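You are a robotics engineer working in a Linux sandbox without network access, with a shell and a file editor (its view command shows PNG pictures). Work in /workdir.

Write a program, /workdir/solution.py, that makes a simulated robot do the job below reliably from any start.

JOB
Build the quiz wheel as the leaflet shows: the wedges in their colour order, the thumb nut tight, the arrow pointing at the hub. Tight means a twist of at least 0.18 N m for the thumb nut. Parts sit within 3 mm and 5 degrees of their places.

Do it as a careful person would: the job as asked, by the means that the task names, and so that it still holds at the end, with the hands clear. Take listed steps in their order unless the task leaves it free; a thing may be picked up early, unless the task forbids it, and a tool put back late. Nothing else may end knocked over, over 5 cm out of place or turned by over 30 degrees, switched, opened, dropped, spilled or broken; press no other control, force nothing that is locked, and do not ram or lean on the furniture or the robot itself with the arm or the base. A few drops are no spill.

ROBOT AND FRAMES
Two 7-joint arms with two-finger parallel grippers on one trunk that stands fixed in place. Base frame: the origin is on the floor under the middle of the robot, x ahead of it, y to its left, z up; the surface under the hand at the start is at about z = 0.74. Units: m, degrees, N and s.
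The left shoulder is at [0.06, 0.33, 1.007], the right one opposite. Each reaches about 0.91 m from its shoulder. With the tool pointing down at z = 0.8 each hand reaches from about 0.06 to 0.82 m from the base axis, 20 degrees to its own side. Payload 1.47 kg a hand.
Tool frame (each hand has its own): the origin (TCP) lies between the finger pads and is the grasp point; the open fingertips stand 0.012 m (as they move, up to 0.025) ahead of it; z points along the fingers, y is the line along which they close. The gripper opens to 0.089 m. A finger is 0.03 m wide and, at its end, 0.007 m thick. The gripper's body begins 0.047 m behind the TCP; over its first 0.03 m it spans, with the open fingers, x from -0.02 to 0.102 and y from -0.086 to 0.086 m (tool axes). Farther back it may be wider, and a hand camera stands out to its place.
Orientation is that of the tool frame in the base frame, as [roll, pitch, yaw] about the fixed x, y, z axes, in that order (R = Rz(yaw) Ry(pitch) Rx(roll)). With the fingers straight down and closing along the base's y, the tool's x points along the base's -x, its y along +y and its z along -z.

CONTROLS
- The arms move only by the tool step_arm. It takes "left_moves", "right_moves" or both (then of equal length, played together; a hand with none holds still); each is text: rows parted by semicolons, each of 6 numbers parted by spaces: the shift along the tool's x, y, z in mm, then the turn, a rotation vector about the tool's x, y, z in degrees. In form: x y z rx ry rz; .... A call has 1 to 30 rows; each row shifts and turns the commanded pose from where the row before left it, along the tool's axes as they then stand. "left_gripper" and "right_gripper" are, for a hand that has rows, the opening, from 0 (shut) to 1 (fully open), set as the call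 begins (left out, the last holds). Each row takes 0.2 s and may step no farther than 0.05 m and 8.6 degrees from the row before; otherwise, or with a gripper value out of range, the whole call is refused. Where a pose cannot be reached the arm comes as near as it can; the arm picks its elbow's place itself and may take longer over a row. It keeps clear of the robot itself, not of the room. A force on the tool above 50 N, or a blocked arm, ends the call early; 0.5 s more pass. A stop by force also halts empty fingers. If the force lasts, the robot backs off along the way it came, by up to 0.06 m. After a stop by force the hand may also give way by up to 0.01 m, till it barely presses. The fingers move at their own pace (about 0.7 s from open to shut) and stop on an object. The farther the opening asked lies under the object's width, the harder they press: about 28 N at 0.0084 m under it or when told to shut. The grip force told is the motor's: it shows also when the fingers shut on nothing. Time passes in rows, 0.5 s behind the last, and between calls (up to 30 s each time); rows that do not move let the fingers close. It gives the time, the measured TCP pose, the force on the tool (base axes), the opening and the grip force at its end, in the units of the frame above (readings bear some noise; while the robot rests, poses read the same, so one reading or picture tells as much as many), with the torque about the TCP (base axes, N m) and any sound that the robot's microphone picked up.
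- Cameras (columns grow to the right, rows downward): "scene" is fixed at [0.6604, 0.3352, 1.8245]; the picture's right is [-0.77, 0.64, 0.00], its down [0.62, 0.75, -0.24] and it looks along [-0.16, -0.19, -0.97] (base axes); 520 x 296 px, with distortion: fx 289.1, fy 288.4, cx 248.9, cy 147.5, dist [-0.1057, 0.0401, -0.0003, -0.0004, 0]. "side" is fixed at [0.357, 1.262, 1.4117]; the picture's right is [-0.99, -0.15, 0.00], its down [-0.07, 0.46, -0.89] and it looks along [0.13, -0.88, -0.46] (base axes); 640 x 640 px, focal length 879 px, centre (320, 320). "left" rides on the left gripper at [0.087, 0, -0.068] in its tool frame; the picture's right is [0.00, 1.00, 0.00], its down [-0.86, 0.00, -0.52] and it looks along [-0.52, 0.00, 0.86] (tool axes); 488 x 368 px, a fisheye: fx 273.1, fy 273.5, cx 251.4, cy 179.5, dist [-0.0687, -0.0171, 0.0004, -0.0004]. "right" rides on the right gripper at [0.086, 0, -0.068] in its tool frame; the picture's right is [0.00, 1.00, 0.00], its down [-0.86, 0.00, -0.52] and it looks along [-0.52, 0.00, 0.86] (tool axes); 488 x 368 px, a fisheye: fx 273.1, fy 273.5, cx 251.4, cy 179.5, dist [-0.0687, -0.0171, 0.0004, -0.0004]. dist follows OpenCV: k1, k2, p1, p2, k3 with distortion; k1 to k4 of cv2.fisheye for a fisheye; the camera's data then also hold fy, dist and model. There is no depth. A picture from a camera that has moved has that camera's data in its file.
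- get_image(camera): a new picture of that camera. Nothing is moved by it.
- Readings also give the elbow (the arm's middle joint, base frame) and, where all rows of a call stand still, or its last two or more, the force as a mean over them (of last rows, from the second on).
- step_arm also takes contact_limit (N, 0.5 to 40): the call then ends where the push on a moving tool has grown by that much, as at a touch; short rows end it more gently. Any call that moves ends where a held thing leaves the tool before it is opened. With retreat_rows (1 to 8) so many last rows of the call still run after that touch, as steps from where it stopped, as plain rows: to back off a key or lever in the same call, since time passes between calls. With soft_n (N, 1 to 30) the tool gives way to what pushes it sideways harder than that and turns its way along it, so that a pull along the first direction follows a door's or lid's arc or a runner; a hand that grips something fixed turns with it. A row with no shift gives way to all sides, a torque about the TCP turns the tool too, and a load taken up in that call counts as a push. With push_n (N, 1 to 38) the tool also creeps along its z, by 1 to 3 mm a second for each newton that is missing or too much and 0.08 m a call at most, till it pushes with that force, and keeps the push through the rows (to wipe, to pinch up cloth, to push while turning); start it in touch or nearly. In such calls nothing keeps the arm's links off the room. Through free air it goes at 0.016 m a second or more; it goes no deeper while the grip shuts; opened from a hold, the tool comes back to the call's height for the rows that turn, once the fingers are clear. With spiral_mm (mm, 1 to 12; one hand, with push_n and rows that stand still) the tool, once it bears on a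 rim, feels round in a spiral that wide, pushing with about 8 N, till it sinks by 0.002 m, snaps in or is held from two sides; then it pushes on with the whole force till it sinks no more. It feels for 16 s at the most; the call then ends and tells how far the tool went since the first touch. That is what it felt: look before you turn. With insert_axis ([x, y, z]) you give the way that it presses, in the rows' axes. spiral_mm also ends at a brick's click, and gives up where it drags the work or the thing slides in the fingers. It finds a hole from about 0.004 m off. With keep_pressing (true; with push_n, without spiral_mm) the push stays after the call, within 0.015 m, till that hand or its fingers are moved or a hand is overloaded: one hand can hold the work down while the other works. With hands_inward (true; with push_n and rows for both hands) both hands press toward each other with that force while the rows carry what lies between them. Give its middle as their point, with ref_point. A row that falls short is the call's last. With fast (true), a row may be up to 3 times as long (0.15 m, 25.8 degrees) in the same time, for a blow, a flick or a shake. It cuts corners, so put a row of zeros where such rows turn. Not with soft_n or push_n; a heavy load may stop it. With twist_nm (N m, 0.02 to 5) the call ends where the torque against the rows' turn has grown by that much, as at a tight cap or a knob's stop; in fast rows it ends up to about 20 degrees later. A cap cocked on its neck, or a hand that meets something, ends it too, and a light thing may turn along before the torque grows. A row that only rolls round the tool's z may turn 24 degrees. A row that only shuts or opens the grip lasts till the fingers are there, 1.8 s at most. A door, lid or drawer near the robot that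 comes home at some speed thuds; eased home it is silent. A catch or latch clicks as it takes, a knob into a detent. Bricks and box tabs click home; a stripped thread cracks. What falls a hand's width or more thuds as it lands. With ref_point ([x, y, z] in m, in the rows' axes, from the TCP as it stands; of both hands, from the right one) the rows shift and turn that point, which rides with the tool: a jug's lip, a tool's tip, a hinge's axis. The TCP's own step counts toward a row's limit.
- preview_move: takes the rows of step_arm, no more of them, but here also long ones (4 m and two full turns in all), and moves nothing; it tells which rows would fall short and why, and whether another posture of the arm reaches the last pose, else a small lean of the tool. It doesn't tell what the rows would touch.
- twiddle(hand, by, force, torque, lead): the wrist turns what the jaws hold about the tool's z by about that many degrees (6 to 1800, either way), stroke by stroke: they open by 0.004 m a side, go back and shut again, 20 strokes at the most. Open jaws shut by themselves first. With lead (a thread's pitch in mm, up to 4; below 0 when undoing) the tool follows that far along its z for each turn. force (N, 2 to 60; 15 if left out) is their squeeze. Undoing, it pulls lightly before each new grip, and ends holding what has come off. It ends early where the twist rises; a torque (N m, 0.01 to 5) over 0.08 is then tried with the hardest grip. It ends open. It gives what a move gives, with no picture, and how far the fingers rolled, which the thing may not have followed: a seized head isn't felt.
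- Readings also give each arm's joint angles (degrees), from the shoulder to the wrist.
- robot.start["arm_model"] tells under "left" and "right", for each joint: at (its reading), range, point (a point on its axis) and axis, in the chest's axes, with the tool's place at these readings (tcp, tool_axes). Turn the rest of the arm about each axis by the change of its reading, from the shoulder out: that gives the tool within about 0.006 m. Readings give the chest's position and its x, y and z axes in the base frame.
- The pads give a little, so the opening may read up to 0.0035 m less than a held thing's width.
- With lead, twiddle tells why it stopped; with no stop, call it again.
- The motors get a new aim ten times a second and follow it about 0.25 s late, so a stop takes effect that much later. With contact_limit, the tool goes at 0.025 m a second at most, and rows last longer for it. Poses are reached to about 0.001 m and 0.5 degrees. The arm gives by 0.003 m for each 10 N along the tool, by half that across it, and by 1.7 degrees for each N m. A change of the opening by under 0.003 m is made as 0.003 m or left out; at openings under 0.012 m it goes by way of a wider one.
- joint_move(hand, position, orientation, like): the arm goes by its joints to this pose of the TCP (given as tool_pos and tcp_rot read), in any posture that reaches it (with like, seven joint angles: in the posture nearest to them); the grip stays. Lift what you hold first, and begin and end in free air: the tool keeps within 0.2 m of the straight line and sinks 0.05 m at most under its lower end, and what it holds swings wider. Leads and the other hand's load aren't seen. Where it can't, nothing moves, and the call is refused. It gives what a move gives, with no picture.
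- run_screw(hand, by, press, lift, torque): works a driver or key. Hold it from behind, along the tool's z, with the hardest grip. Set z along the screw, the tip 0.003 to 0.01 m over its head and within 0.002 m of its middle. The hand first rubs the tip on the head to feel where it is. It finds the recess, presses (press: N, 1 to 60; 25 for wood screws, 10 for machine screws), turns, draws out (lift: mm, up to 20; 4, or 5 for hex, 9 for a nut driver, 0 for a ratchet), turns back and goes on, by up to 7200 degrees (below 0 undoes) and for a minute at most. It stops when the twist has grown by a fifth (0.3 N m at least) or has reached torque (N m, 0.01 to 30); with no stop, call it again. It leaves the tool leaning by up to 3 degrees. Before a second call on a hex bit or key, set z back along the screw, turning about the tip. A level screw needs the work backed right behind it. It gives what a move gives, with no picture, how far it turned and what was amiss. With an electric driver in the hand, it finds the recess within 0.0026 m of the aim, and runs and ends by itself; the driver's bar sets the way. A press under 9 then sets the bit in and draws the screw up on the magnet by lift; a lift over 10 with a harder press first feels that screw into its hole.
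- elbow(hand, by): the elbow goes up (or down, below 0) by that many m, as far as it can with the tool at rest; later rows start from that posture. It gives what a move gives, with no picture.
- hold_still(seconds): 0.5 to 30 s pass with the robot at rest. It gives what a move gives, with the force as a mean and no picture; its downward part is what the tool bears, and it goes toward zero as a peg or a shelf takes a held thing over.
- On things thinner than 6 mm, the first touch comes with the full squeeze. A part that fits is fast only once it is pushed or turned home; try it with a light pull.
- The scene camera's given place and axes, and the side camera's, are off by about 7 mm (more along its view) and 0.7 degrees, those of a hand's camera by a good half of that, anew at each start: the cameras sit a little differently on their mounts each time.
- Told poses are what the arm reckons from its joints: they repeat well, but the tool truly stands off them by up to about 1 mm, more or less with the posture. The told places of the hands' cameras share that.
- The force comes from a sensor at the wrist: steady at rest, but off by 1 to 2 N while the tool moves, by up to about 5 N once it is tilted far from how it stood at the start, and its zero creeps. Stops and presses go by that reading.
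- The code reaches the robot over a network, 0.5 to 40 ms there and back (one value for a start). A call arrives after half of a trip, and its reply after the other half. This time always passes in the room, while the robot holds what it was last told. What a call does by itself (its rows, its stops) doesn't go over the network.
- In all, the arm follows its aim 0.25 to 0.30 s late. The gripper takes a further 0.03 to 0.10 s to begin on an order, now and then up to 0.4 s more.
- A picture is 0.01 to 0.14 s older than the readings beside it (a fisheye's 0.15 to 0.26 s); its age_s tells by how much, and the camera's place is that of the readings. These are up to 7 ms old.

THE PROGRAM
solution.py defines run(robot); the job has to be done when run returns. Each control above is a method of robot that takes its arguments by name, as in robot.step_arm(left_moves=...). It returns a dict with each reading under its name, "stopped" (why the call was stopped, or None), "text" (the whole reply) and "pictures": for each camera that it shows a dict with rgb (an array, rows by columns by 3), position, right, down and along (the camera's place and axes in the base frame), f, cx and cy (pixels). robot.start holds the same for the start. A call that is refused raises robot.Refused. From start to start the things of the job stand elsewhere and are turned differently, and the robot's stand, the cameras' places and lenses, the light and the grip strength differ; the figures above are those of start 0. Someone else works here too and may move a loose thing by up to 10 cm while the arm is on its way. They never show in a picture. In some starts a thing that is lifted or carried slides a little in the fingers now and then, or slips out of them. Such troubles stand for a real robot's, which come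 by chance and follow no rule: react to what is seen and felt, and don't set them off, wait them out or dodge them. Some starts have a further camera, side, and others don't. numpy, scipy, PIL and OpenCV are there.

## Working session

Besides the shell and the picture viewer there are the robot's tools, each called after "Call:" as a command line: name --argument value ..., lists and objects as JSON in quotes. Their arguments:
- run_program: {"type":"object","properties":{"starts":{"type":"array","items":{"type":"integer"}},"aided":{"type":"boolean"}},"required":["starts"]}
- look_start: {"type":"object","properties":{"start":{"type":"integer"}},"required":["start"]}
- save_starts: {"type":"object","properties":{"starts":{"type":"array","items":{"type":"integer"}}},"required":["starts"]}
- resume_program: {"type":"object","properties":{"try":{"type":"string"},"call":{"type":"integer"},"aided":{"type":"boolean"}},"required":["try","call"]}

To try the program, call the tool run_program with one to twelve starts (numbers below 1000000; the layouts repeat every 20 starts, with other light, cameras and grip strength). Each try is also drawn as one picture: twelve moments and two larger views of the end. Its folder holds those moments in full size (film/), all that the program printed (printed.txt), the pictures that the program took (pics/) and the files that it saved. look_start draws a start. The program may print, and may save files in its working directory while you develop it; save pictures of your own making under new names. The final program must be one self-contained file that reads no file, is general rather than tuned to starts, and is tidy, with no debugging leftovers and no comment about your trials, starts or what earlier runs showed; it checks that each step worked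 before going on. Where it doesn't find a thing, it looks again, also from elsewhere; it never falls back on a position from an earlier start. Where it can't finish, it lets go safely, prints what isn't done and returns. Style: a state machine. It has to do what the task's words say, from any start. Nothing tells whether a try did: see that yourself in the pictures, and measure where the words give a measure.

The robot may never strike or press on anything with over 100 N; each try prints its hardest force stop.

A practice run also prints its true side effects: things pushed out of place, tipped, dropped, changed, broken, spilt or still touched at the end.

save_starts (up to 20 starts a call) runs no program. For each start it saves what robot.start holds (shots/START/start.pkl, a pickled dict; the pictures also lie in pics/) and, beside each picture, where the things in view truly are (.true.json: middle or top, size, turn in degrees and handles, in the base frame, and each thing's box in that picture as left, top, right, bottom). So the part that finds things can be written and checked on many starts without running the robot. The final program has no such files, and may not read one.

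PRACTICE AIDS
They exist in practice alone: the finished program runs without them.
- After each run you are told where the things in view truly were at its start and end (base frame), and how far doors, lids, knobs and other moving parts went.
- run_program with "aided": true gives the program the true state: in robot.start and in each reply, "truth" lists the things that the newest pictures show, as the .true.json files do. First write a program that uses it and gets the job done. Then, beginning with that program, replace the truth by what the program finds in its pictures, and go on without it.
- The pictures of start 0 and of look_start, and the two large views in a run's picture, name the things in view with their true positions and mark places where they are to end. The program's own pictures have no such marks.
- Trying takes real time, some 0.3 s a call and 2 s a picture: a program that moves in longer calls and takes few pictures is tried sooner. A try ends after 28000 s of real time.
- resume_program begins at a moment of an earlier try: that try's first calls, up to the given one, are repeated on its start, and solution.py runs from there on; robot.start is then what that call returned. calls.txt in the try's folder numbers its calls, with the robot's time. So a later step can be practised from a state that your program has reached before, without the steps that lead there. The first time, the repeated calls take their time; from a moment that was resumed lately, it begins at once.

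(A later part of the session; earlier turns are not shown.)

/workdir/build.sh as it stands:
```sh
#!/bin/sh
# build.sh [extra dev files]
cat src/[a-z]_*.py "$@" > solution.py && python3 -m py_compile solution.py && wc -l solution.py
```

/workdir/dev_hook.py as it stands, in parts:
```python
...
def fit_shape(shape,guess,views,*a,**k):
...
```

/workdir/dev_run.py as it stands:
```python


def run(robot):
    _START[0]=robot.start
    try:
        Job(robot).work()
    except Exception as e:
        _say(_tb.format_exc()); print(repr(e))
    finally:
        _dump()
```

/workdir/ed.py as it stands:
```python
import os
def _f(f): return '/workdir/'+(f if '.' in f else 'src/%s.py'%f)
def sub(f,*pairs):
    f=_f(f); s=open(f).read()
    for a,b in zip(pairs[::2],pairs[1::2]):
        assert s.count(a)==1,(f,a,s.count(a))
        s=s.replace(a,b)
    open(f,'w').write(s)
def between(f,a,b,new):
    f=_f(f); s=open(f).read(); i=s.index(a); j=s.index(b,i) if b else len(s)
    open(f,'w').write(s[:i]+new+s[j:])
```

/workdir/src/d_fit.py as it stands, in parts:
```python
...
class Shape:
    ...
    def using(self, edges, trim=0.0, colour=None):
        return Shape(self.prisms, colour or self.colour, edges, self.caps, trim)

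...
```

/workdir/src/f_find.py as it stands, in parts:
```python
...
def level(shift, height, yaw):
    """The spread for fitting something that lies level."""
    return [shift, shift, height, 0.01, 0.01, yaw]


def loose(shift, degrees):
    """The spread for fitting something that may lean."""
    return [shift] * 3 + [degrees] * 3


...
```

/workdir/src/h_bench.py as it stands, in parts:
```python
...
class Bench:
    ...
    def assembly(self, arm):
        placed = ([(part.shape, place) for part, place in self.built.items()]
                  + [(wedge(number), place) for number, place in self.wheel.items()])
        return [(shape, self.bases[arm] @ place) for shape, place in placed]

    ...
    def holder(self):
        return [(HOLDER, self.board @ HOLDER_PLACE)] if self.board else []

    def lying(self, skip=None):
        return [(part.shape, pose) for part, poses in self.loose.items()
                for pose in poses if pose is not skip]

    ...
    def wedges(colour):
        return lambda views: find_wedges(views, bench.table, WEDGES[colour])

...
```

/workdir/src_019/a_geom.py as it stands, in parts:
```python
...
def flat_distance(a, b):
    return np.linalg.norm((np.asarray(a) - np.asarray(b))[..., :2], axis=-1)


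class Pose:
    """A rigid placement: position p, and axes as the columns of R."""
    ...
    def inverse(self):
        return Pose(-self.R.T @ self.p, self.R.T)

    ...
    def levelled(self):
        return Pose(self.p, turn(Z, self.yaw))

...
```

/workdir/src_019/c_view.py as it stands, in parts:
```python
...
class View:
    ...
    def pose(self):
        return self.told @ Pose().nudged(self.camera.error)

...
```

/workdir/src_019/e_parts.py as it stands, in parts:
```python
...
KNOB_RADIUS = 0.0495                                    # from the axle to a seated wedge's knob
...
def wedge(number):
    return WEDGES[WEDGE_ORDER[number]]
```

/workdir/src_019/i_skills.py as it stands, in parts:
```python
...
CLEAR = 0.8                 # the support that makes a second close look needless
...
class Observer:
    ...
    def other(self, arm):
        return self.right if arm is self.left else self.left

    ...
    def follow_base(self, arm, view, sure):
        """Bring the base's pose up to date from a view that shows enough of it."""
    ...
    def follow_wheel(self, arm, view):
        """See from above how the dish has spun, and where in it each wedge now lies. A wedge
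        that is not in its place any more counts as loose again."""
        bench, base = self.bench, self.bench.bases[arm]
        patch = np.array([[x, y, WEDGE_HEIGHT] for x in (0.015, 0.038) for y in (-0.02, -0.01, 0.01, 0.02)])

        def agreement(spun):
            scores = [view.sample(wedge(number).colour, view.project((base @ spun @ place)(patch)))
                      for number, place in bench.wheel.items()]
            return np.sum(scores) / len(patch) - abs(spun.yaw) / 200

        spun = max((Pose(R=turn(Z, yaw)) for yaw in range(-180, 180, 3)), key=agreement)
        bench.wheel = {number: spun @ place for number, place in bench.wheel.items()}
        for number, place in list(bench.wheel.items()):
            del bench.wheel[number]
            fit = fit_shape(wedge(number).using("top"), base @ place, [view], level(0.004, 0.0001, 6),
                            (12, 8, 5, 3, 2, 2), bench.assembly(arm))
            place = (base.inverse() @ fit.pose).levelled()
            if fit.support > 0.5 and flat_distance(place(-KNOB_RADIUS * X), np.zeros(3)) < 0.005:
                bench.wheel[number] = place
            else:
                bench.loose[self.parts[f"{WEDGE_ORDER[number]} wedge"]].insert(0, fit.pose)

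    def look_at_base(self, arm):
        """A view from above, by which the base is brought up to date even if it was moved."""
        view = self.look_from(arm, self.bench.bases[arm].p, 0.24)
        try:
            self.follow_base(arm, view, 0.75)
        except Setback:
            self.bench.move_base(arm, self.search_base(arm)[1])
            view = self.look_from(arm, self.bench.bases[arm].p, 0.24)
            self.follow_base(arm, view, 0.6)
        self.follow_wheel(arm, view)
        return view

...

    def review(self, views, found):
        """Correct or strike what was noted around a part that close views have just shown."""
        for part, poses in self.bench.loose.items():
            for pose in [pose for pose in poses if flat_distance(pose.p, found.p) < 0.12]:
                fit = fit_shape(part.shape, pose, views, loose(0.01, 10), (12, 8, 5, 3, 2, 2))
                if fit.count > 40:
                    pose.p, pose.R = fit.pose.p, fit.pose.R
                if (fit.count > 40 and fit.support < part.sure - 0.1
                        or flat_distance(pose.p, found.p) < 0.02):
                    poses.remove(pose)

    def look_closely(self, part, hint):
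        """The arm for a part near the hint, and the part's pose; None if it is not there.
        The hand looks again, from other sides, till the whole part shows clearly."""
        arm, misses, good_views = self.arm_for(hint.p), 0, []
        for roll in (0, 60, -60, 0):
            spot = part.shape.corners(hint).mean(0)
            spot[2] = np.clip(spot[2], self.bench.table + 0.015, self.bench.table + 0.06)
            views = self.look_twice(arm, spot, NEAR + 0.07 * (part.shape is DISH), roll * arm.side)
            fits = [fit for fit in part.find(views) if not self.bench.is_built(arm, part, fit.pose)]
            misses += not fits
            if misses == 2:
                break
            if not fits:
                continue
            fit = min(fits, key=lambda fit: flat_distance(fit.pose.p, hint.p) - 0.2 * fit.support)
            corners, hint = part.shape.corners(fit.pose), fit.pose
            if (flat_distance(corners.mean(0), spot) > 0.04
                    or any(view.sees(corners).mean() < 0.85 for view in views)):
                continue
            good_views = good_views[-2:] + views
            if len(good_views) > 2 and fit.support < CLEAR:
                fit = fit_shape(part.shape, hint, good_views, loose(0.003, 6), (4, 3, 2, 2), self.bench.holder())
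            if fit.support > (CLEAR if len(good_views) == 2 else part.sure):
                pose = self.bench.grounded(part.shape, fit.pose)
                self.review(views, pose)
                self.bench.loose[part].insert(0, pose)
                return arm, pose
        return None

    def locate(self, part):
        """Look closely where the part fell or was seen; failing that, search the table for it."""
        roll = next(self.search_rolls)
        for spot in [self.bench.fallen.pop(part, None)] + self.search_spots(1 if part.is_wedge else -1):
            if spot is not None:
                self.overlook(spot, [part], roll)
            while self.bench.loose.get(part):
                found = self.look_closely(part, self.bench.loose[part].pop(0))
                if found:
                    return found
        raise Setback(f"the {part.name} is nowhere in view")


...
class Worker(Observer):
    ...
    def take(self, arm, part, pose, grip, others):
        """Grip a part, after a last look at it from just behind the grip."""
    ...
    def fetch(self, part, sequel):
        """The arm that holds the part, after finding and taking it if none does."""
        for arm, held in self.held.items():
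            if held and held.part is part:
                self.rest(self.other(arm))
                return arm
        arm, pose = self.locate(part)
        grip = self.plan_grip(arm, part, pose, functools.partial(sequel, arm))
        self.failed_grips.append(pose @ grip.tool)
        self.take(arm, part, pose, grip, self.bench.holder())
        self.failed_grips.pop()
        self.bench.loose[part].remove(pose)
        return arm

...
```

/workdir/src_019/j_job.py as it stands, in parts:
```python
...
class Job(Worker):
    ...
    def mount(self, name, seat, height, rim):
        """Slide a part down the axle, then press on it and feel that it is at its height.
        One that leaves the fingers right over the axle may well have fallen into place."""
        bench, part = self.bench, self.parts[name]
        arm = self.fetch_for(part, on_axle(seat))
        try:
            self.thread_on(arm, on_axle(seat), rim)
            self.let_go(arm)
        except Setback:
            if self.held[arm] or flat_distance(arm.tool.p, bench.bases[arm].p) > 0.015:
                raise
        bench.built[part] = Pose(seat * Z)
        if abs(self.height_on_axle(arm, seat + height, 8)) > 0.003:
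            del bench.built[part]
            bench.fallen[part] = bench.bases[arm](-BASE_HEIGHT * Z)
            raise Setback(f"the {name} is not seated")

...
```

```bash
cd /workdir && cat > e.py <<'EOF'
from ed import *
sub('i_skills',
'''            if len(good_views) > 2 and fit.support < CLEAR:
                fit = fit_shape(part.shape, hint, good_views, loose(0.003, 6), (4, 3, 2, 2), self.bench.holder())
''','''            if len(good_views) > 2 and fit.support < CLEAR:
                around = self.bench.holder() + [(part.shape, other.pose) for other in fits if other is not fit]
                fit = fit_shape(part.shape, hint, good_views, loose(0.003, 6), (4, 3, 2, 2), around)
''',
'''                self.review(views, pose)
''','''                self.review(views, part.shape, pose)
''',
'''    def review(self, views, found):''','''    def review(self, views, shape, found):''',
'''                fit = fit_shape(part.shape, pose, views, loose(0.01, 10), (12, 8, 5, 3, 2, 2))
''','''                fit = fit_shape(part.shape, pose, views, loose(0.01, 10), (12, 8, 5, 3, 2, 2),
                                self.bench.holder() + [(shape, found)] * (flat_distance(pose.p, found.p) > 0.02))
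''',
'''[self.bench.fallen.pop(part, None)]''','''[self.bench.fallen.get(part)]''',
'''        self.take(arm, part, pose, grip, self.bench.holder())
        self.failed_grips.pop()
''','''        self.take(arm, part, pose, grip, self.bench.holder() + self.bench.lying(skip=pose))
        self.failed_grips.pop()
        self.bench.fallen.pop(part, None)
''',
'''        that is not in its place any more counts as loose again."""''',
'''        that is not in its place any more counts as loose again, unless a fallen part may hide it."""''',
'''            del bench.wheel[number]
            fit = fit_shape(wedge(number).using("top"), base @ place, [view], level(0.004, 0.0001, 6),
                            (12, 8, 5, 3, 2, 2), bench.assembly(arm))
            place = (base.inverse() @ fit.pose).levelled()
            if fit.support > 0.5 and flat_distance(place(-KNOB_RADIUS * X), np.zeros(3)) < 0.005:
                bench.wheel[number] = place
            else:
''','''            del bench.wheel[number]
            fit = fit_shape(wedge(number).using("top"), base @ place, [view], level(0.004, 0.0001, 6),
                            (12, 8, 5, 3, 2, 2), bench.assembly(arm))
            seen = (base.inverse() @ fit.pose).levelled()
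            if fit.support > 0.5 and flat_distance(seen(-KNOB_RADIUS * X), np.zeros(3)) < 0.005:
                bench.wheel[number] = seen
            elif bench.fallen:
                bench.wheel[number] = place
            else:
''',
'''            self.follow_base(arm, view, 0.75)
''','''            self.follow_base(arm, view, 0.65 if self.bench.fallen else 0.75)
''')
sub('j_job','''        bench.built[part] = Pose(seat * Z)
        if abs''','''        bench.built[part] = Pose(seat * Z)
        bench.fallen.pop(part, None)
        if abs''')
EOF
python3 e.py; ./build.sh dev_hook.py dev_run.py; cat mkres.py; python3 mkres.py 019_start108 218
```

```text
2056 solution.py
# mkres.py RUN CALL [extra dev file] : build solution.py that resumes there
import sys,pickle,os
s=pickle.load(open(f'runs/{sys.argv[1]}/snap.pkl','rb'))[int(sys.argv[2])]
open('dev_resume.py','w').write(f'''

_S={s!r}
def run(robot):
    try:
        j=_restore(robot,_S)
        globals().get('_experiment',lambda j:j.work(State[_S['state']]))(j)
    except Exception as e:
        _say(_tb.format_exc()); print(repr(e))
    finally:
        _dump()
''')
os.system('./build.sh dev_hook.py dev_resume.py '+' '.join(sys.argv[3:])+' && python3 -c "import solution"')
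print(s['state'])
2057 solution.py
WEDGES
```

```bash
cd /workdir && python3 - <<'EOF'
from ed import *
sub('i_skills','hint.p) - 0.2 * fit.support','hint.p) - 0.4 * fit.support')
EOF
./build.sh dev_hook.py dev_run.py; python3 -c "import solution"
```

```text
2056 solution.py
```

Call:
run_program --starts '[108,120,121,122,123,126,129,131,134,136,137,138]' --aided true

```text
start 108: the program ran to its end; ended at 136 s after 68 calls; force stops 0; side effects: none; picture: runs/020_start108/film.png
truly, at the start (base frame, m): quiz wheel base middle [0.587, 0.067, 0.782], turned -87.0 degrees; bearing collar middle [0.569, -0.096, 0.758], turned 134.0 degrees; wheel dish middle [0.65, -0.242, 0.767], turned 90.0 degrees; blue wedge middle [0.707, 0.338, 0.761], turned -92.0 degrees; yellow wedge middle [0.707, 0.238, 0.761], turned -91.0 degrees; red wedge middle [0.456, 0.221, 0.76], turned 168.0 degrees; green wedge middle [0.512, 0.338, 0.761], turned -84.0 degrees; blue wedge middle [0.61, 0.338, 0.761], turned -99.0 degrees; yellow wedge middle [0.609, 0.238, 0.761], turned -93.0 degrees; red wedge middle [0.648, 0.463, 0.761], turned -138.0 degrees; green wedge middle [0.487, 0.531, 0.753], turned 164.0 degrees; hub disc middle [0.492, -0.202, 0.756], turned 90.0 degrees; arrow pointer middle [0.491, -0.081, 0.753], turned -58.0 degrees; thumb nut middle [0.492, -0.272, 0.76], turned 90.0 degrees; wedge board middle [0.61, 0.338, 0.744], turned -90.0 degrees; wheel parts board middle [0.61, -0.242, 0.758], turned -90.0 degrees
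truly, at the end (base frame, m): quiz wheel base middle [0.587, 0.067, 0.782], turned -87.0 degrees; bearing collar middle [0.569, -0.096, 0.758], turned 134.0 degrees; wheel dish middle [0.65, -0.242, 0.767], turned 90.0 degrees; blue wedge middle [0.707, 0.338, 0.761], turned -92.0 degrees; yellow wedge middle [0.707, 0.238, 0.761], turned -91.0 degrees; red wedge middle [0.456, 0.221, 0.76], turned 168.0 degrees; green wedge middle [0.512, 0.338, 0.761], turned -84.0 degrees; blue wedge middle [0.61, 0.338, 0.761], turned -99.0 degrees; yellow wedge middle [0.609, 0.238, 0.761], turned -93.0 degrees; red wedge middle [0.648, 0.463, 0.761], turned -138.0 degrees; green wedge middle [0.487, 0.531, 0.753], turned 164.0 degrees; hub disc middle [0.492, -0.202, 0.756], turned 90.0 degrees; arrow pointer middle [0.491, -0.081, 0.753], turned -58.0 degrees; thumb nut middle [0.492, -0.272, 0.76], turned 90.0 degrees; wheel parts board middle [0.61, -0.242, 0.758], turned -90.0 degrees; wedge board middle [0.61, 0.338, 0.744], turned -90.0 degrees
TypeError("can't multiply sequence by non-int of type 'numpy.bool'")

start 120: the program ran to its end; ended at 257 s after 151 calls; force stops 0; side effects: none; picture: runs/020_start120/film.png
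truly, at the start (base frame, m): quiz wheel base middle [0.564, 0.042, 0.782], turned -88.0 degrees; bearing collar middle [0.557, -0.099, 0.758], turned -115.0 degrees; wheel dish middle [0.62, -0.242, 0.767], turned 89.0 degrees; blue wedge middle [0.657, 0.338, 0.761], turned -92.0 degrees; yellow wedge middle [0.685, 0.195, 0.761], turned 22.0 degrees; red wedge middle [0.462, 0.238, 0.761], turned -98.0 degrees; green wedge middle [0.462, 0.338, 0.761], turned -84.0 degrees; blue wedge middle [0.56, 0.338, 0.761], turned -99.0 degrees; yellow wedge middle [0.559, 0.238, 0.761], turned -93.0 degrees; red wedge middle [0.607, 0.499, 0.76], turned -64.0 degrees; green wedge middle [0.453, 0.481, 0.761], turned 46.0 degrees; hub disc middle [0.621, -0.087, 0.756], turned -79.0 degrees; arrow pointer middle [0.431, -0.375, 0.755], turned -56.0 degrees; thumb nut middle [0.483, -0.322, 0.76], turned -40.0 degrees; wedge board middle [0.56, 0.338, 0.744], turned -90.0 degrees; wheel parts board middle [0.58, -0.241, 0.758], turned -91.0 degrees
truly, at the end (base frame, m): quiz wheel base middle [0.501, 0.047, 0.782], turned -88.0 degrees; bearing collar middle [0.487, 0.046, 0.768], turned -73.0 degrees; wheel dish middle [0.487, 0.046, 0.789], turned 112.0 degrees; blue wedge middle [0.657, 0.338, 0.761], turned -92.0 degrees; yellow wedge middle [0.685, 0.195, 0.761], turned 22.0 degrees; red wedge middle [0.462, 0.238, 0.761], turned -98.0 degrees; green wedge middle [0.462, 0.338, 0.761], turned -84.0 degrees; blue wedge middle [0.56, 0.338, 0.761], turned -99.0 degrees; yellow wedge middle [0.559, 0.238, 0.761], turned -93.0 degrees; red wedge middle [0.607, 0.499, 0.76], turned -64.0 degrees; green wedge middle [0.453, 0.481, 0.761], turned 46.0 degrees; hub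 disc middle [0.621, -0.087, 0.756], turned -79.0 degrees; arrow pointer middle [0.431, -0.375, 0.755], turned -56.0 degrees; thumb nut middle [0.483, -0.322, 0.76], turned -40.0 degrees; wedge board middle [0.56, 0.338, 0.744], turned -90.0 degrees; wheel parts board middle [0.58, -0.241, 0.758], turned -91.0 degrees
Setback while trying to put the collar on the axle: the base is not where it was.
TypeError("can't multiply sequence by non-int of type 'numpy.bool'")

start 121: the program ran to its end; ended at 179 s after 100 calls; force stops 0; side effects: none; picture: runs/020_start121/film.png
truly, at the start (base frame, m): quiz wheel base middle [0.458, 0.106, 0.782], turned -90.0 degrees; bearing collar middle [0.454, -0.03, 0.754], turned 118.0 degrees; wheel dish middle [0.488, -0.186, 0.767], turned 95.0 degrees; blue wedge middle [0.6, 0.402, 0.761], turned 28.0 degrees; yellow wedge middle [0.584, 0.269, 0.761], turned -17.0 degrees; red wedge middle [0.313, 0.294, 0.761], turned -10.0 degrees; green wedge middle [0.362, 0.388, 0.761], turned -84.0 degrees; blue wedge middle [0.46, 0.388, 0.761], turned -99.0 degrees; yellow wedge middle [0.427, 0.28, 0.761], turned 164.0 degrees; red wedge middle [0.506, 0.574, 0.757], turned 142.0 degrees; green wedge middle [0.314, 0.564, 0.753], turned -62.0 degrees; hub disc middle [0.347, -0.048, 0.756], turned 154.0 degrees; arrow pointer middle [0.312, -0.348, 0.753], turned -42.0 degrees; thumb nut middle [0.34, -0.196, 0.76], turned -110.0 degrees; wedge board middle [0.46, 0.388, 0.744], turned -90.0 degrees; wheel parts board middle [0.448, -0.19, 0.758], turned -85.0 degrees
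truly, at the end (base frame, m): quiz wheel base middle [0.55, 0.088, 0.782], turned -92.0 degrees; bearing collar middle [0.454, -0.03, 0.754], turned 118.0 degrees; wheel dish middle [0.488, -0.186, 0.767], turned 95.0 degrees; blue wedge middle [0.6, 0.402, 0.761], turned 28.0 degrees; yellow wedge middle [0.584, 0.269, 0.761], turned -17.0 degrees; red wedge middle [0.313, 0.294, 0.761], turned -10.0 degrees; green wedge middle [0.362, 0.388, 0.761], turned -84.0 degrees; blue wedge middle [0.46, 0.388, 0.761], turned -99.0 degrees; yellow wedge middle [0.427, 0.28, 0.761], turned 164.0 degrees; red wedge middle [0.506, 0.574, 0.757], turned 142.0 degrees; green wedge middle [0.314, 0.564, 0.753], turned -62.0 degrees; hub disc middle [0.347, -0.048, 0.756], turned 154.0 degrees; arrow pointer middle [0.312, -0.348, 0.753], turned -42.0 degrees; thumb nut middle [0.34, -0.196, 0.76], turned -110.0 degrees; wheel parts board middle [0.448, -0.19, 0.758], turned -85.0 degrees; wedge board middle [0.46, 0.388, 0.744], turned -90.0 degrees
Setback while trying to find the base and the parts: the views of the base do not agree.
TypeError("can't multiply sequence by non-int of type 'numpy.bool'")

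start 122: the program ran to its end; ended at 231 s after 139 calls; force stops 0; side effects: none; picture: runs/020_start122/film.png
truly, at the start (base frame, m): quiz wheel base middle [0.529, -0.085, 0.782], turned -94.0 degrees; bearing collar middle [0.538, -0.241, 0.758], turned 85.0 degrees; wheel dish middle [0.543, -0.38, 0.767], turned 94.0 degrees; blue wedge middle [0.606, 0.178, 0.761], turned -93.0 degrees; yellow wedge middle [0.604, 0.078, 0.761], turned -92.0 degrees; red wedge middle [0.368, 0.085, 0.761], turned 91.0 degrees; green wedge middle [0.41, 0.182, 0.761], turned -85.0 degrees; blue wedge middle [0.508, 0.18, 0.761], turned -100.0 degrees; yellow wedge middle [0.506, 0.08, 0.761], turned -94.0 degrees; red wedge middle [0.511, 0.316, 0.761], turned 169.0 degrees; green wedge middle [0.4, 0.359, 0.753], turned -63.0 degrees; hub disc middle [0.383, -0.352, 0.756], turned 94.0 degrees; arrow pointer middle [0.406, -0.231, 0.749], turned 94.0 degrees; thumb nut middle [0.388, -0.422, 0.76], turned 94.0 degrees; wedge board middle [0.508, 0.18, 0.744], turned -91.0 degrees
truly, at the end (base frame, m): quiz wheel base middle [0.529, -0.085, 0.782], turned -94.0 degrees; bearing collar middle [0.513, -0.084, 0.768], turned 124.0 degrees; wheel dish middle [0.514, -0.084, 0.789], turned 130.0 degrees; blue wedge middle [0.606, 0.178, 0.761], turned -93.0 degrees; yellow wedge middle [0.604, 0.078, 0.761], turned -92.0 degrees; red wedge middle [0.368, 0.085, 0.761], turned 91.0 degrees; green wedge middle [0.41, 0.182, 0.761], turned -85.0 degrees; blue wedge middle [0.508, 0.18, 0.761], turned -100.0 degrees; yellow wedge middle [0.506, 0.08, 0.761], turned -94.0 degrees; red wedge middle [0.511, 0.316, 0.761], turned 169.0 degrees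; green wedge middle [0.4, 0.359, 0.753], turned -63.0 degrees; hub disc middle [0.383, -0.352, 0.756], turned 94.0 degrees; arrow pointer middle [0.406, -0.231, 0.749], turned 94.0 degrees; thumb nut middle [0.388, -0.422, 0.76], turned 94.0 degrees; wedge board middle [0.508, 0.18, 0.744], turned -91.0 degrees; wheel parts board middle [0.504, -0.383, 0.758], turned -86.0 degrees
TypeError("can't multiply sequence by non-int of type 'numpy.bool'")

start 123: the program ran to its end; ended at 142 s after 77 calls; force stops 0; side effects: none; picture: runs/020_start123/film.png
truly, at the start (base frame, m): quiz wheel base middle [0.516, -0.058, 0.782], turned -91.0 degrees; bearing collar middle [0.509, -0.185, 0.754], turned -99.0 degrees; wheel dish middle [0.595, -0.348, 0.767], turned 87.0 degrees; blue wedge middle [0.657, 0.245, 0.761], turned -87.0 degrees; yellow wedge middle [0.666, 0.145, 0.761], turned -86.0 degrees; red wedge middle [0.446, 0.111, 0.761], turned 122.0 degrees; green wedge middle [0.462, 0.228, 0.761], turned -79.0 degrees; blue wedge middle [0.559, 0.237, 0.761], turned -94.0 degrees; yellow wedge middle [0.568, 0.137, 0.761], turned -88.0 degrees; red wedge middle [0.555, 0.41, 0.758], turned -149.0 degrees; green wedge middle [0.454, 0.374, 0.761], turned -165.0 degrees; hub disc middle [0.589, -0.205, 0.756], turned 70.0 degrees; arrow pointer middle [0.432, -0.436, 0.791], turned 177.0 degrees; thumb nut middle [0.457, -0.354, 0.76], turned -58.0 degrees; wheel parts board middle [0.555, -0.346, 0.758], turned -93.0 degrees; wedge board middle [0.56, 0.237, 0.744], turned -85.0 degrees
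truly, at the end (base frame, m): quiz wheel base middle [0.516, -0.058, 0.782], turned -91.0 degrees; bearing collar middle [0.509, -0.185, 0.754], turned -99.0 degrees; wheel dish middle [0.595, -0.348, 0.767], turned 87.0 degrees; blue wedge middle [0.657, 0.245, 0.761], turned -87.0 degrees; yellow wedge middle [0.666, 0.145, 0.761], turned -86.0 degrees; red wedge middle [0.446, 0.111, 0.761], turned 122.0 degrees; green wedge middle [0.462, 0.228, 0.761], turned -79.0 degrees; blue wedge middle [0.559, 0.237, 0.761], turned -94.0 degrees; yellow wedge middle [0.568, 0.137, 0.761], turned -88.0 degrees; red wedge middle [0.555, 0.41, 0.758], turned -149.0 degrees; green wedge middle [0.454, 0.374, 0.761], turned -165.0 degrees; hub disc middle [0.589, -0.205, 0.756], turned 70.0 degrees; arrow pointer middle [0.432, -0.436, 0.791], turned 177.0 degrees; thumb nut middle [0.457, -0.354, 0.76], turned -58.0 degrees; wheel parts board middle [0.555, -0.346, 0.758], turned -93.0 degrees; wedge board middle [0.56, 0.237, 0.744], turned -85.0 degrees
TypeError("can't multiply sequence by non-int of type 'numpy.bool'")

start 126: the program ran to its end; ended at 132 s after 65 calls; force stops 0; side effects: none; picture: runs/020_start126/film.png
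truly, at the start (base frame, m): quiz wheel base middle [0.503, -0.003, 0.782], turned -93.0 degrees; bearing collar middle [0.4, -0.132, 0.753], turned 66.0 degrees; wheel dish middle [0.55, -0.292, 0.767], turned 90.0 degrees; blue wedge middle [0.6, 0.278, 0.761], turned -96.0 degrees; yellow wedge middle [0.593, 0.179, 0.761], turned -95.0 degrees; red wedge middle [0.357, 0.2, 0.761], turned 176.0 degrees; green wedge middle [0.405, 0.293, 0.761], turned -89.0 degrees; blue wedge middle [0.502, 0.286, 0.761], turned -104.0 degrees; yellow wedge middle [0.495, 0.186, 0.761], turned -97.0 degrees; red wedge middle [0.516, 0.424, 0.761], turned -133.0 degrees; green wedge middle [0.395, 0.433, 0.761], turned -150.0 degrees; hub disc middle [0.392, -0.252, 0.756], turned 90.0 degrees; arrow pointer middle [0.36, -0.453, 0.754], turned 69.0 degrees; thumb nut middle [0.392, -0.322, 0.76], turned 90.0 degrees; wedge board middle [0.503, 0.285, 0.744], turned -94.0 degrees; wheel parts board middle [0.51, -0.292, 0.758], turned -90.0 degrees
truly, at the end (base frame, m): quiz wheel base middle [0.503, -0.003, 0.782], turned -93.0 degrees; bearing collar middle [0.4, -0.132, 0.753], turned 66.0 degrees; wheel dish middle [0.55, -0.292, 0.767], turned 90.0 degrees; blue wedge middle [0.6, 0.278, 0.761], turned -96.0 degrees; yellow wedge middle [0.593, 0.179, 0.761], turned -95.0 degrees; red wedge middle [0.357, 0.2, 0.761], turned 176.0 degrees; green wedge middle [0.405, 0.293, 0.761], turned -89.0 degrees; blue wedge middle [0.502, 0.286, 0.761], turned -104.0 degrees; yellow wedge middle [0.495, 0.186, 0.761], turned -97.0 degrees; red wedge middle [0.516, 0.424, 0.761], turned -133.0 degrees; green wedge middle [0.395, 0.433, 0.761], turned -150.0 degrees; hub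 disc middle [0.392, -0.252, 0.756], turned 90.0 degrees; arrow pointer middle [0.36, -0.453, 0.754], turned 69.0 degrees; thumb nut middle [0.392, -0.322, 0.76], turned 90.0 degrees; wheel parts board middle [0.51, -0.292, 0.758], turned -90.0 degrees; wedge board middle [0.503, 0.285, 0.744], turned -94.0 degrees
TypeError("can't multiply sequence by non-int of type 'numpy.bool'")

start 129: the program ran to its end; ended at 132 s after 65 calls; force stops 0; side effects: none; picture: runs/020_start129/film.png
truly, at the start (base frame, m): quiz wheel base middle [0.497, -0.066, 0.782], turned -93.0 degrees; bearing collar middle [0.418, -0.213, 0.758], turned 128.0 degrees; wheel dish middle [0.548, -0.349, 0.767], turned 92.0 degrees; blue wedge middle [0.622, 0.233, 0.761], turned -94.0 degrees; yellow wedge middle [0.618, 0.133, 0.761], turned -93.0 degrees; red wedge middle [0.375, 0.099, 0.761], turned -77.0 degrees; green wedge middle [0.426, 0.241, 0.761], turned -87.0 degrees; blue wedge middle [0.524, 0.237, 0.761], turned -102.0 degrees; yellow wedge middle [0.52, 0.137, 0.761], turned -95.0 degrees; red wedge middle [0.529, 0.337, 0.761], turned -92.0 degrees; green wedge middle [0.403, 0.342, 0.761], turned 107.0 degrees; hub disc middle [0.391, -0.282, 0.756], turned 155.0 degrees; arrow pointer middle [0.392, -0.45, 0.791], turned -178.0 degrees; thumb nut middle [0.369, -0.384, 0.76], turned 178.0 degrees; wedge board middle [0.525, 0.237, 0.744], turned -92.0 degrees; wheel parts board middle [0.508, -0.35, 0.758], turned -88.0 degrees
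truly, at the end (base frame, m): quiz wheel base middle [0.497, -0.066, 0.782], turned -93.0 degrees; bearing collar middle [0.418, -0.213, 0.758], turned 128.0 degrees; wheel dish middle [0.548, -0.349, 0.767], turned 92.0 degrees; blue wedge middle [0.622, 0.233, 0.761], turned -94.0 degrees; yellow wedge middle [0.618, 0.133, 0.761], turned -93.0 degrees; red wedge middle [0.375, 0.099, 0.761], turned -77.0 degrees; green wedge middle [0.426, 0.241, 0.761], turned -87.0 degrees; blue wedge middle [0.524, 0.237, 0.761], turned -102.0 degrees; yellow wedge middle [0.52, 0.137, 0.761], turned -95.0 degrees; red wedge middle [0.529, 0.337, 0.761], turned -92.0 degrees; green wedge middle [0.403, 0.342, 0.761], turned 107.0 degrees; hub disc middle [0.391, -0.282, 0.756], turned 155.0 degrees; arrow pointer middle [0.392, -0.45, 0.791], turned -178.0 degrees; thumb nut middle [0.369, -0.384, 0.76], turned 178.0 degrees; wheel parts board middle [0.508, -0.35, 0.758], turned -88.0 degrees; wedge board middle [0.525, 0.237, 0.744], turned -92.0 degrees
TypeError("can't multiply sequence by non-int of type 'numpy.bool'")

start 131: the program ran to its end; ended at 192 s after 103 calls; force stops 0; side effects: none; picture: runs/020_start131/film.png
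truly, at the start (base frame, m): quiz wheel base middle [0.571, -0.001, 0.782], turned -85.0 degrees; bearing collar middle [0.458, -0.142, 0.754], turned 130.0 degrees; wheel dish middle [0.65, -0.292, 0.767], turned 90.0 degrees; blue wedge middle [0.745, 0.292, 0.761], turned -146.0 degrees; yellow wedge middle [0.707, 0.188, 0.761], turned -90.0 degrees; red wedge middle [0.501, 0.185, 0.761], turned 50.0 degrees; green wedge middle [0.511, 0.288, 0.761], turned -84.0 degrees; blue wedge middle [0.623, 0.288, 0.761], turned -166.0 degrees; yellow wedge middle [0.609, 0.188, 0.761], turned -93.0 degrees; red wedge middle [0.659, 0.451, 0.759], turned -32.0 degrees; green wedge middle [0.52, 0.463, 0.758], turned -16.0 degrees; hub disc middle [0.492, -0.252, 0.756], turned 90.0 degrees; arrow pointer middle [0.492, -0.389, 0.791], turned -180.0 degrees; thumb nut middle [0.492, -0.322, 0.76], turned 90.0 degrees; wedge board middle [0.61, 0.288, 0.744], turned -90.0 degrees; wheel parts board middle [0.61, -0.292, 0.758], turned -90.0 degrees
truly, at the end (base frame, m): quiz wheel base middle [0.66, 0.013, 0.782], turned -78.0 degrees; bearing collar middle [0.458, -0.142, 0.754], turned 130.0 degrees; wheel dish middle [0.65, -0.292, 0.767], turned 90.0 degrees; blue wedge middle [0.745, 0.292, 0.761], turned -146.0 degrees; yellow wedge middle [0.707, 0.188, 0.761], turned -90.0 degrees; red wedge middle [0.501, 0.185, 0.761], turned 50.0 degrees; green wedge middle [0.511, 0.288, 0.761], turned -84.0 degrees; blue wedge middle [0.623, 0.288, 0.761], turned -166.0 degrees; yellow wedge middle [0.609, 0.188, 0.761], turned -93.0 degrees; red wedge middle [0.659, 0.451, 0.759], turned -32.0 degrees; green wedge middle [0.52, 0.463, 0.758], turned -16.0 degrees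; hub disc middle [0.492, -0.252, 0.756], turned 90.0 degrees; arrow pointer middle [0.492, -0.389, 0.791], turned -180.0 degrees; thumb nut middle [0.492, -0.322, 0.76], turned 90.0 degrees; wheel parts board middle [0.61, -0.292, 0.758], turned -90.0 degrees; wedge board middle [0.61, 0.288, 0.744], turned -90.0 degrees
Setback while trying to find the base and the parts: the views of the base do not agree.
TypeError("can't multiply sequence by non-int of type 'numpy.bool'")

start 134: the program ran to its end; ended at 126 s after 65 calls; force stops 0; side effects: none; picture: runs/020_start134/film.png
truly, at the start (base frame, m): quiz wheel base middle [0.51, 0.048, 0.782], turned -88.0 degrees; bearing collar middle [0.558, -0.086, 0.758], turned -170.0 degrees; wheel dish middle [0.541, -0.222, 0.767], turned 95.0 degrees; blue wedge middle [0.625, 0.34, 0.761], turned -90.0 degrees; yellow wedge middle [0.628, 0.24, 0.761], turned -89.0 degrees; red wedge middle [0.418, 0.203, 0.761], turned 83.0 degrees; green wedge middle [0.43, 0.335, 0.761], turned -83.0 degrees; blue wedge middle [0.528, 0.338, 0.761], turned -98.0 degrees; yellow wedge middle [0.53, 0.238, 0.761], turned -91.0 degrees; red wedge middle [0.553, 0.495, 0.76], turned -11.0 degrees; green wedge middle [0.388, 0.475, 0.761], turned -123.0 degrees; hub disc middle [0.38, -0.196, 0.756], turned 95.0 degrees; arrow pointer middle [0.393, -0.333, 0.791], turned -175.0 degrees; thumb nut middle [0.36, -0.276, 0.76], turned -145.0 degrees; wheel parts board middle [0.501, -0.225, 0.758], turned -85.0 degrees; wedge board middle [0.528, 0.337, 0.744], turned -88.0 degrees
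truly, at the end (base frame, m): quiz wheel base middle [0.51, 0.048, 0.782], turned -88.0 degrees; bearing collar middle [0.558, -0.086, 0.758], turned -170.0 degrees; wheel dish middle [0.541, -0.222, 0.767], turned 95.0 degrees; blue wedge middle [0.625, 0.34, 0.761], turned -90.0 degrees; yellow wedge middle [0.628, 0.24, 0.761], turned -89.0 degrees; red wedge middle [0.418, 0.203, 0.761], turned 83.0 degrees; green wedge middle [0.43, 0.335, 0.761], turned -83.0 degrees; blue wedge middle [0.528, 0.338, 0.761], turned -98.0 degrees; yellow wedge middle [0.53, 0.238, 0.761], turned -91.0 degrees; red wedge middle [0.553, 0.495, 0.76], turned -11.0 degrees; green wedge middle [0.388, 0.475, 0.761], turned -123.0 degrees; hub disc middle [0.38, -0.196, 0.756], turned 95.0 degrees; arrow pointer middle [0.393, -0.333, 0.791], turned -175.0 degrees; thumb nut middle [0.36, -0.276, 0.76], turned -145.0 degrees; wheel parts board middle [0.501, -0.225, 0.758], turned -85.0 degrees; wedge board middle [0.528, 0.337, 0.744], turned -88.0 degrees
TypeError("can't multiply sequence by non-int of type 'numpy.bool'")

start 136: the program ran to its end; ended at 172 s after 98 calls; force stops 0; side effects: none; picture: runs/020_start136/film.png
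truly, at the start (base frame, m): quiz wheel base middle [0.379, 0.081, 0.782], turned -94.0 degrees; bearing collar middle [0.423, -0.058, 0.758], turned 83.0 degrees; wheel dish middle [0.45, -0.192, 0.767], turned 90.0 degrees; blue wedge middle [0.507, 0.388, 0.761], turned -92.0 degrees; yellow wedge middle [0.526, 0.275, 0.761], turned 43.0 degrees; red wedge middle [0.311, 0.288, 0.761], turned -98.0 degrees; green wedge middle [0.311, 0.388, 0.761], turned -84.0 degrees; blue wedge middle [0.409, 0.388, 0.761], turned -99.0 degrees; yellow wedge middle [0.409, 0.288, 0.761], turned -93.0 degrees; red wedge middle [0.416, 0.591, 0.753], turned 18.0 degrees; green wedge middle [0.268, 0.563, 0.758], turned 2.0 degrees; hub disc middle [0.253, -0.142, 0.754], turned 77.0 degrees; arrow pointer middle [0.309, -0.334, 0.753], turned 158.0 degrees; thumb nut middle [0.292, -0.222, 0.76], turned 90.0 degrees; quiz wheel leaflet middle [0.731, 0.105, 0.873], turned -90.0 degrees; wedge board middle [0.41, 0.388, 0.744], turned -90.0 degrees
truly, at the end (base frame, m): quiz wheel base middle [0.379, 0.081, 0.782], turned -94.0 degrees; bearing collar middle [0.346, -0.106, 0.758], turned 80.0 degrees; wheel dish middle [0.45, -0.192, 0.767], turned 90.0 degrees; blue wedge middle [0.507, 0.388, 0.761], turned -92.0 degrees; yellow wedge middle [0.526, 0.275, 0.761], turned 43.0 degrees; red wedge middle [0.311, 0.288, 0.761], turned -98.0 degrees; green wedge middle [0.311, 0.388, 0.761], turned -84.0 degrees; blue wedge middle [0.409, 0.388, 0.761], turned -99.0 degrees; yellow wedge middle [0.409, 0.288, 0.761], turned -93.0 degrees; red wedge middle [0.416, 0.591, 0.753], turned 18.0 degrees; green wedge middle [0.268, 0.563, 0.758], turned 2.0 degrees; hub disc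 middle [0.253, -0.142, 0.753], turned 77.0 degrees; arrow pointer middle [0.309, -0.335, 0.753], turned 158.0 degrees; thumb nut middle [0.292, -0.222, 0.76], turned 90.0 degrees; wheel parts board middle [0.41, -0.192, 0.758], turned -90.0 degrees; wedge board middle [0.41, 0.388, 0.744], turned -90.0 degrees
Setback while trying to put the collar on the axle: the fingers missed the collar.
TypeError("can't multiply sequence by non-int of type 'numpy.bool'")

start 137: the program ran to its end; ended at 238 s after 139 calls; force stops 0; side effects: none; picture: runs/020_start137/film.png
truly, at the start (base frame, m): quiz wheel base middle [0.545, 0.048, 0.782], turned 99.0 degrees; bearing collar middle [0.528, -0.1, 0.758], turned -24.0 degrees; wheel dish middle [0.607, -0.232, 0.767], turned 93.0 degrees; blue wedge middle [0.672, 0.353, 0.761], turned 129.0 degrees; yellow wedge middle [0.657, 0.238, 0.761], turned -91.0 degrees; red wedge middle [0.462, 0.238, 0.761], turned -98.0 degrees; green wedge middle [0.462, 0.338, 0.761], turned -84.0 degrees; blue wedge middle [0.56, 0.338, 0.761], turned -99.0 degrees; yellow wedge middle [0.57, 0.218, 0.761], turned -94.0 degrees; red wedge middle [0.571, 0.48, 0.761], turned 176.0 degrees; green wedge middle [0.45, 0.445, 0.761], turned 18.0 degrees; hub disc middle [0.447, -0.2, 0.756], turned 93.0 degrees; arrow pointer middle [0.415, -0.319, 0.754], turned -32.0 degrees; thumb nut middle [0.474, -0.265, 0.76], turned -97.0 degrees; wedge board middle [0.56, 0.338, 0.744], turned -90.0 degrees; wheel parts board middle [0.567, -0.234, 0.758], turned -87.0 degrees
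truly, at the end (base frame, m): quiz wheel base middle [0.545, 0.048, 0.782], turned 99.0 degrees; bearing collar middle [0.56, 0.05, 0.768], turned 1.0 degrees; wheel dish middle [0.56, 0.051, 0.789], turned 120.0 degrees; blue wedge middle [0.672, 0.353, 0.761], turned 129.0 degrees; yellow wedge middle [0.657, 0.238, 0.761], turned -91.0 degrees; red wedge middle [0.462, 0.238, 0.761], turned -98.0 degrees; green wedge middle [0.462, 0.338, 0.761], turned -84.0 degrees; blue wedge middle [0.56, 0.338, 0.761], turned -99.0 degrees; yellow wedge middle [0.57, 0.218, 0.761], turned -94.0 degrees; red wedge middle [0.571, 0.48, 0.761], turned 176.0 degrees; green wedge middle [0.45, 0.445, 0.761], turned 18.0 degrees; hub disc middle [0.447, -0.2, 0.756], turned 93.0 degrees; arrow pointer middle [0.415, -0.319, 0.754], turned -32.0 degrees; thumb nut middle [0.474, -0.265, 0.76], turned -97.0 degrees; wedge board middle [0.56, 0.338, 0.744], turned -90.0 degrees; wheel parts board middle [0.567, -0.234, 0.758], turned -87.0 degrees
TypeError("can't multiply sequence by non-int of type 'numpy.bool'")

start 138: the program ran to its end; ended at 157 s after 87 calls; force stops 0; side effects: none; picture: runs/020_start138/film.png
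truly, at the start (base frame, m): quiz wheel base middle [0.436, 0.04, 0.782], turned -90.0 degrees; bearing collar middle [0.492, -0.083, 0.754], turned -145.0 degrees; wheel dish middle [0.45, -0.242, 0.767], turned 90.0 degrees; blue wedge middle [0.507, 0.338, 0.761], turned -92.0 degrees; yellow wedge middle [0.53, 0.233, 0.761], turned -159.0 degrees; red wedge middle [0.316, 0.198, 0.761], turned 87.0 degrees; green wedge middle [0.312, 0.338, 0.761], turned -84.0 degrees; blue wedge middle [0.41, 0.338, 0.761], turned -99.0 degrees; yellow wedge middle [0.409, 0.238, 0.761], turned -93.0 degrees; red wedge middle [0.46, 0.44, 0.761], turned -80.0 degrees; green wedge middle [0.338, 0.495, 0.76], turned -44.0 degrees; hub disc middle [0.292, -0.202, 0.756], turned 90.0 degrees; arrow pointer middle [0.304, -0.41, 0.751], turned 170.0 degrees; thumb nut middle [0.27, -0.322, 0.76], turned 179.0 degrees; wedge board middle [0.41, 0.338, 0.744], turned -90.0 degrees; wheel parts board middle [0.41, -0.242, 0.758], turned -90.0 degrees
truly, at the end (base frame, m): quiz wheel base middle [0.436, 0.04, 0.782], turned -90.0 degrees; bearing collar middle [0.492, -0.083, 0.754], turned -145.0 degrees; wheel dish middle [0.45, -0.242, 0.767], turned 90.0 degrees; blue wedge middle [0.507, 0.338, 0.761], turned -92.0 degrees; yellow wedge middle [0.53, 0.233, 0.761], turned -159.0 degrees; red wedge middle [0.316, 0.198, 0.761], turned 87.0 degrees; green wedge middle [0.312, 0.338, 0.761], turned -84.0 degrees; blue wedge middle [0.41, 0.338, 0.761], turned -99.0 degrees; yellow wedge middle [0.409, 0.238, 0.761], turned -93.0 degrees; red wedge middle [0.46, 0.44, 0.761], turned -80.0 degrees; green wedge middle [0.338, 0.495, 0.76], turned -44.0 degrees; hub disc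 middle [0.292, -0.202, 0.756], turned 90.0 degrees; arrow pointer middle [0.304, -0.41, 0.751], turned 170.0 degrees; thumb nut middle [0.27, -0.322, 0.76], turned 179.0 degrees; wheel parts board middle [0.41, -0.242, 0.758], turned -90.0 degrees; quiz wheel leaflet middle [0.723, 0.114, 0.873], turned -82.0 degrees
TypeError("can't multiply sequence by non-int of type 'numpy.bool'")
```

```bash
cd /workdir && python3 - <<'EOF'
from ed import *
between('i_skills','    def review(','    def look_closely','''    def review(self, views, shape, found):
        """Correct or strike what was noted around a part that close views have just shown."""
        for part, poses in self.bench.loose.items():
            for pose in [pose for pose in poses if flat_distance(pose.p, found.p) < 0.12]:
                if flat_distance(pose.p, found.p) < 0.02:
                    poses.remove(pose)
                    continue
                fit = fit_shape(part.shape, pose, views, loose(0.01, 10), (12, 8, 5, 3, 2, 2),
                                self.bench.holder() + [(shape, found)])
                if fit.count > 40:
                    pose.p, pose.R = fit.pose.p, fit.pose.R
                    if fit.support < part.sure - 0.1 or flat_distance(pose.p, found.p) < 0.02:
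                        poses.remove(pose)

''')
EOF
cat > dev_x.py <<'EOF'


def _experiment(j):
    j.bench.fallen[j.parts['yellow wedge']]=np.array([.7,.241,.74])
    j.wedges()
EOF
python3 mkres.py 019_start108 218 dev_x.py
```

```text
2064 solution.py
WEDGES
```

Call:
resume_program --try "019_start108" --call 218 --aided true

```text
start 108: the program ran to its end; ended at 429 s after 41 calls; force stops 0; side effects: none; picture: runs/021_start108/film.png
truly, at the start (base frame, m): quiz wheel base middle [0.587, 0.067, 0.782], turned -87.0 degrees; bearing collar middle [0.569, -0.096, 0.758], turned 134.0 degrees; wheel dish middle [0.65, -0.242, 0.767], turned 90.0 degrees; blue wedge middle [0.707, 0.338, 0.761], turned -92.0 degrees; yellow wedge middle [0.707, 0.238, 0.761], turned -91.0 degrees; red wedge middle [0.456, 0.221, 0.76], turned 168.0 degrees; green wedge middle [0.512, 0.338, 0.761], turned -84.0 degrees; blue wedge middle [0.61, 0.338, 0.761], turned -99.0 degrees; yellow wedge middle [0.609, 0.238, 0.761], turned -93.0 degrees; red wedge middle [0.648, 0.463, 0.761], turned -138.0 degrees; green wedge middle [0.487, 0.531, 0.753], turned 164.0 degrees; hub disc middle [0.492, -0.202, 0.756], turned 90.0 degrees; arrow pointer middle [0.491, -0.081, 0.753], turned -58.0 degrees; thumb nut middle [0.492, -0.272, 0.76], turned 90.0 degrees; wedge board middle [0.61, 0.338, 0.744], turned -90.0 degrees; wheel parts board middle [0.61, -0.242, 0.758], turned -90.0 degrees
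truly, at the end (base frame, m): quiz wheel base middle [0.587, 0.067, 0.782], turned -87.0 degrees; bearing collar middle [0.572, 0.066, 0.768], turned 177.0 degrees; wheel dish middle [0.572, 0.066, 0.789], turned 113.0 degrees; blue wedge middle [0.708, 0.338, 0.761], turned -92.0 degrees; yellow wedge middle [0.532, 0.106, 0.791], turned 48.0 degrees; red wedge middle [0.456, 0.22, 0.76], turned 168.0 degrees; green wedge middle [0.612, 0.108, 0.791], turned -42.0 degrees; blue wedge middle [0.61, 0.338, 0.761], turned -99.0 degrees; yellow wedge middle [0.609, 0.238, 0.761], turned -92.0 degrees; red wedge middle [0.572, 0.124, 0.791], turned 3.0 degrees; green wedge middle [0.487, 0.531, 0.753], turned 164.0 degrees; hub disc middle [0.492, -0.202, 0.756], turned 90.0 degrees; arrow pointer middle [0.491, -0.081, 0.753], turned -58.0 degrees; thumb nut middle [0.492, -0.272, 0.76], turned 90.0 degrees; wedge board middle [0.61, 0.338, 0.744], turned -90.0 degrees; wheel parts board middle [0.61, -0.242, 0.758], turned -90.0 degrees
```

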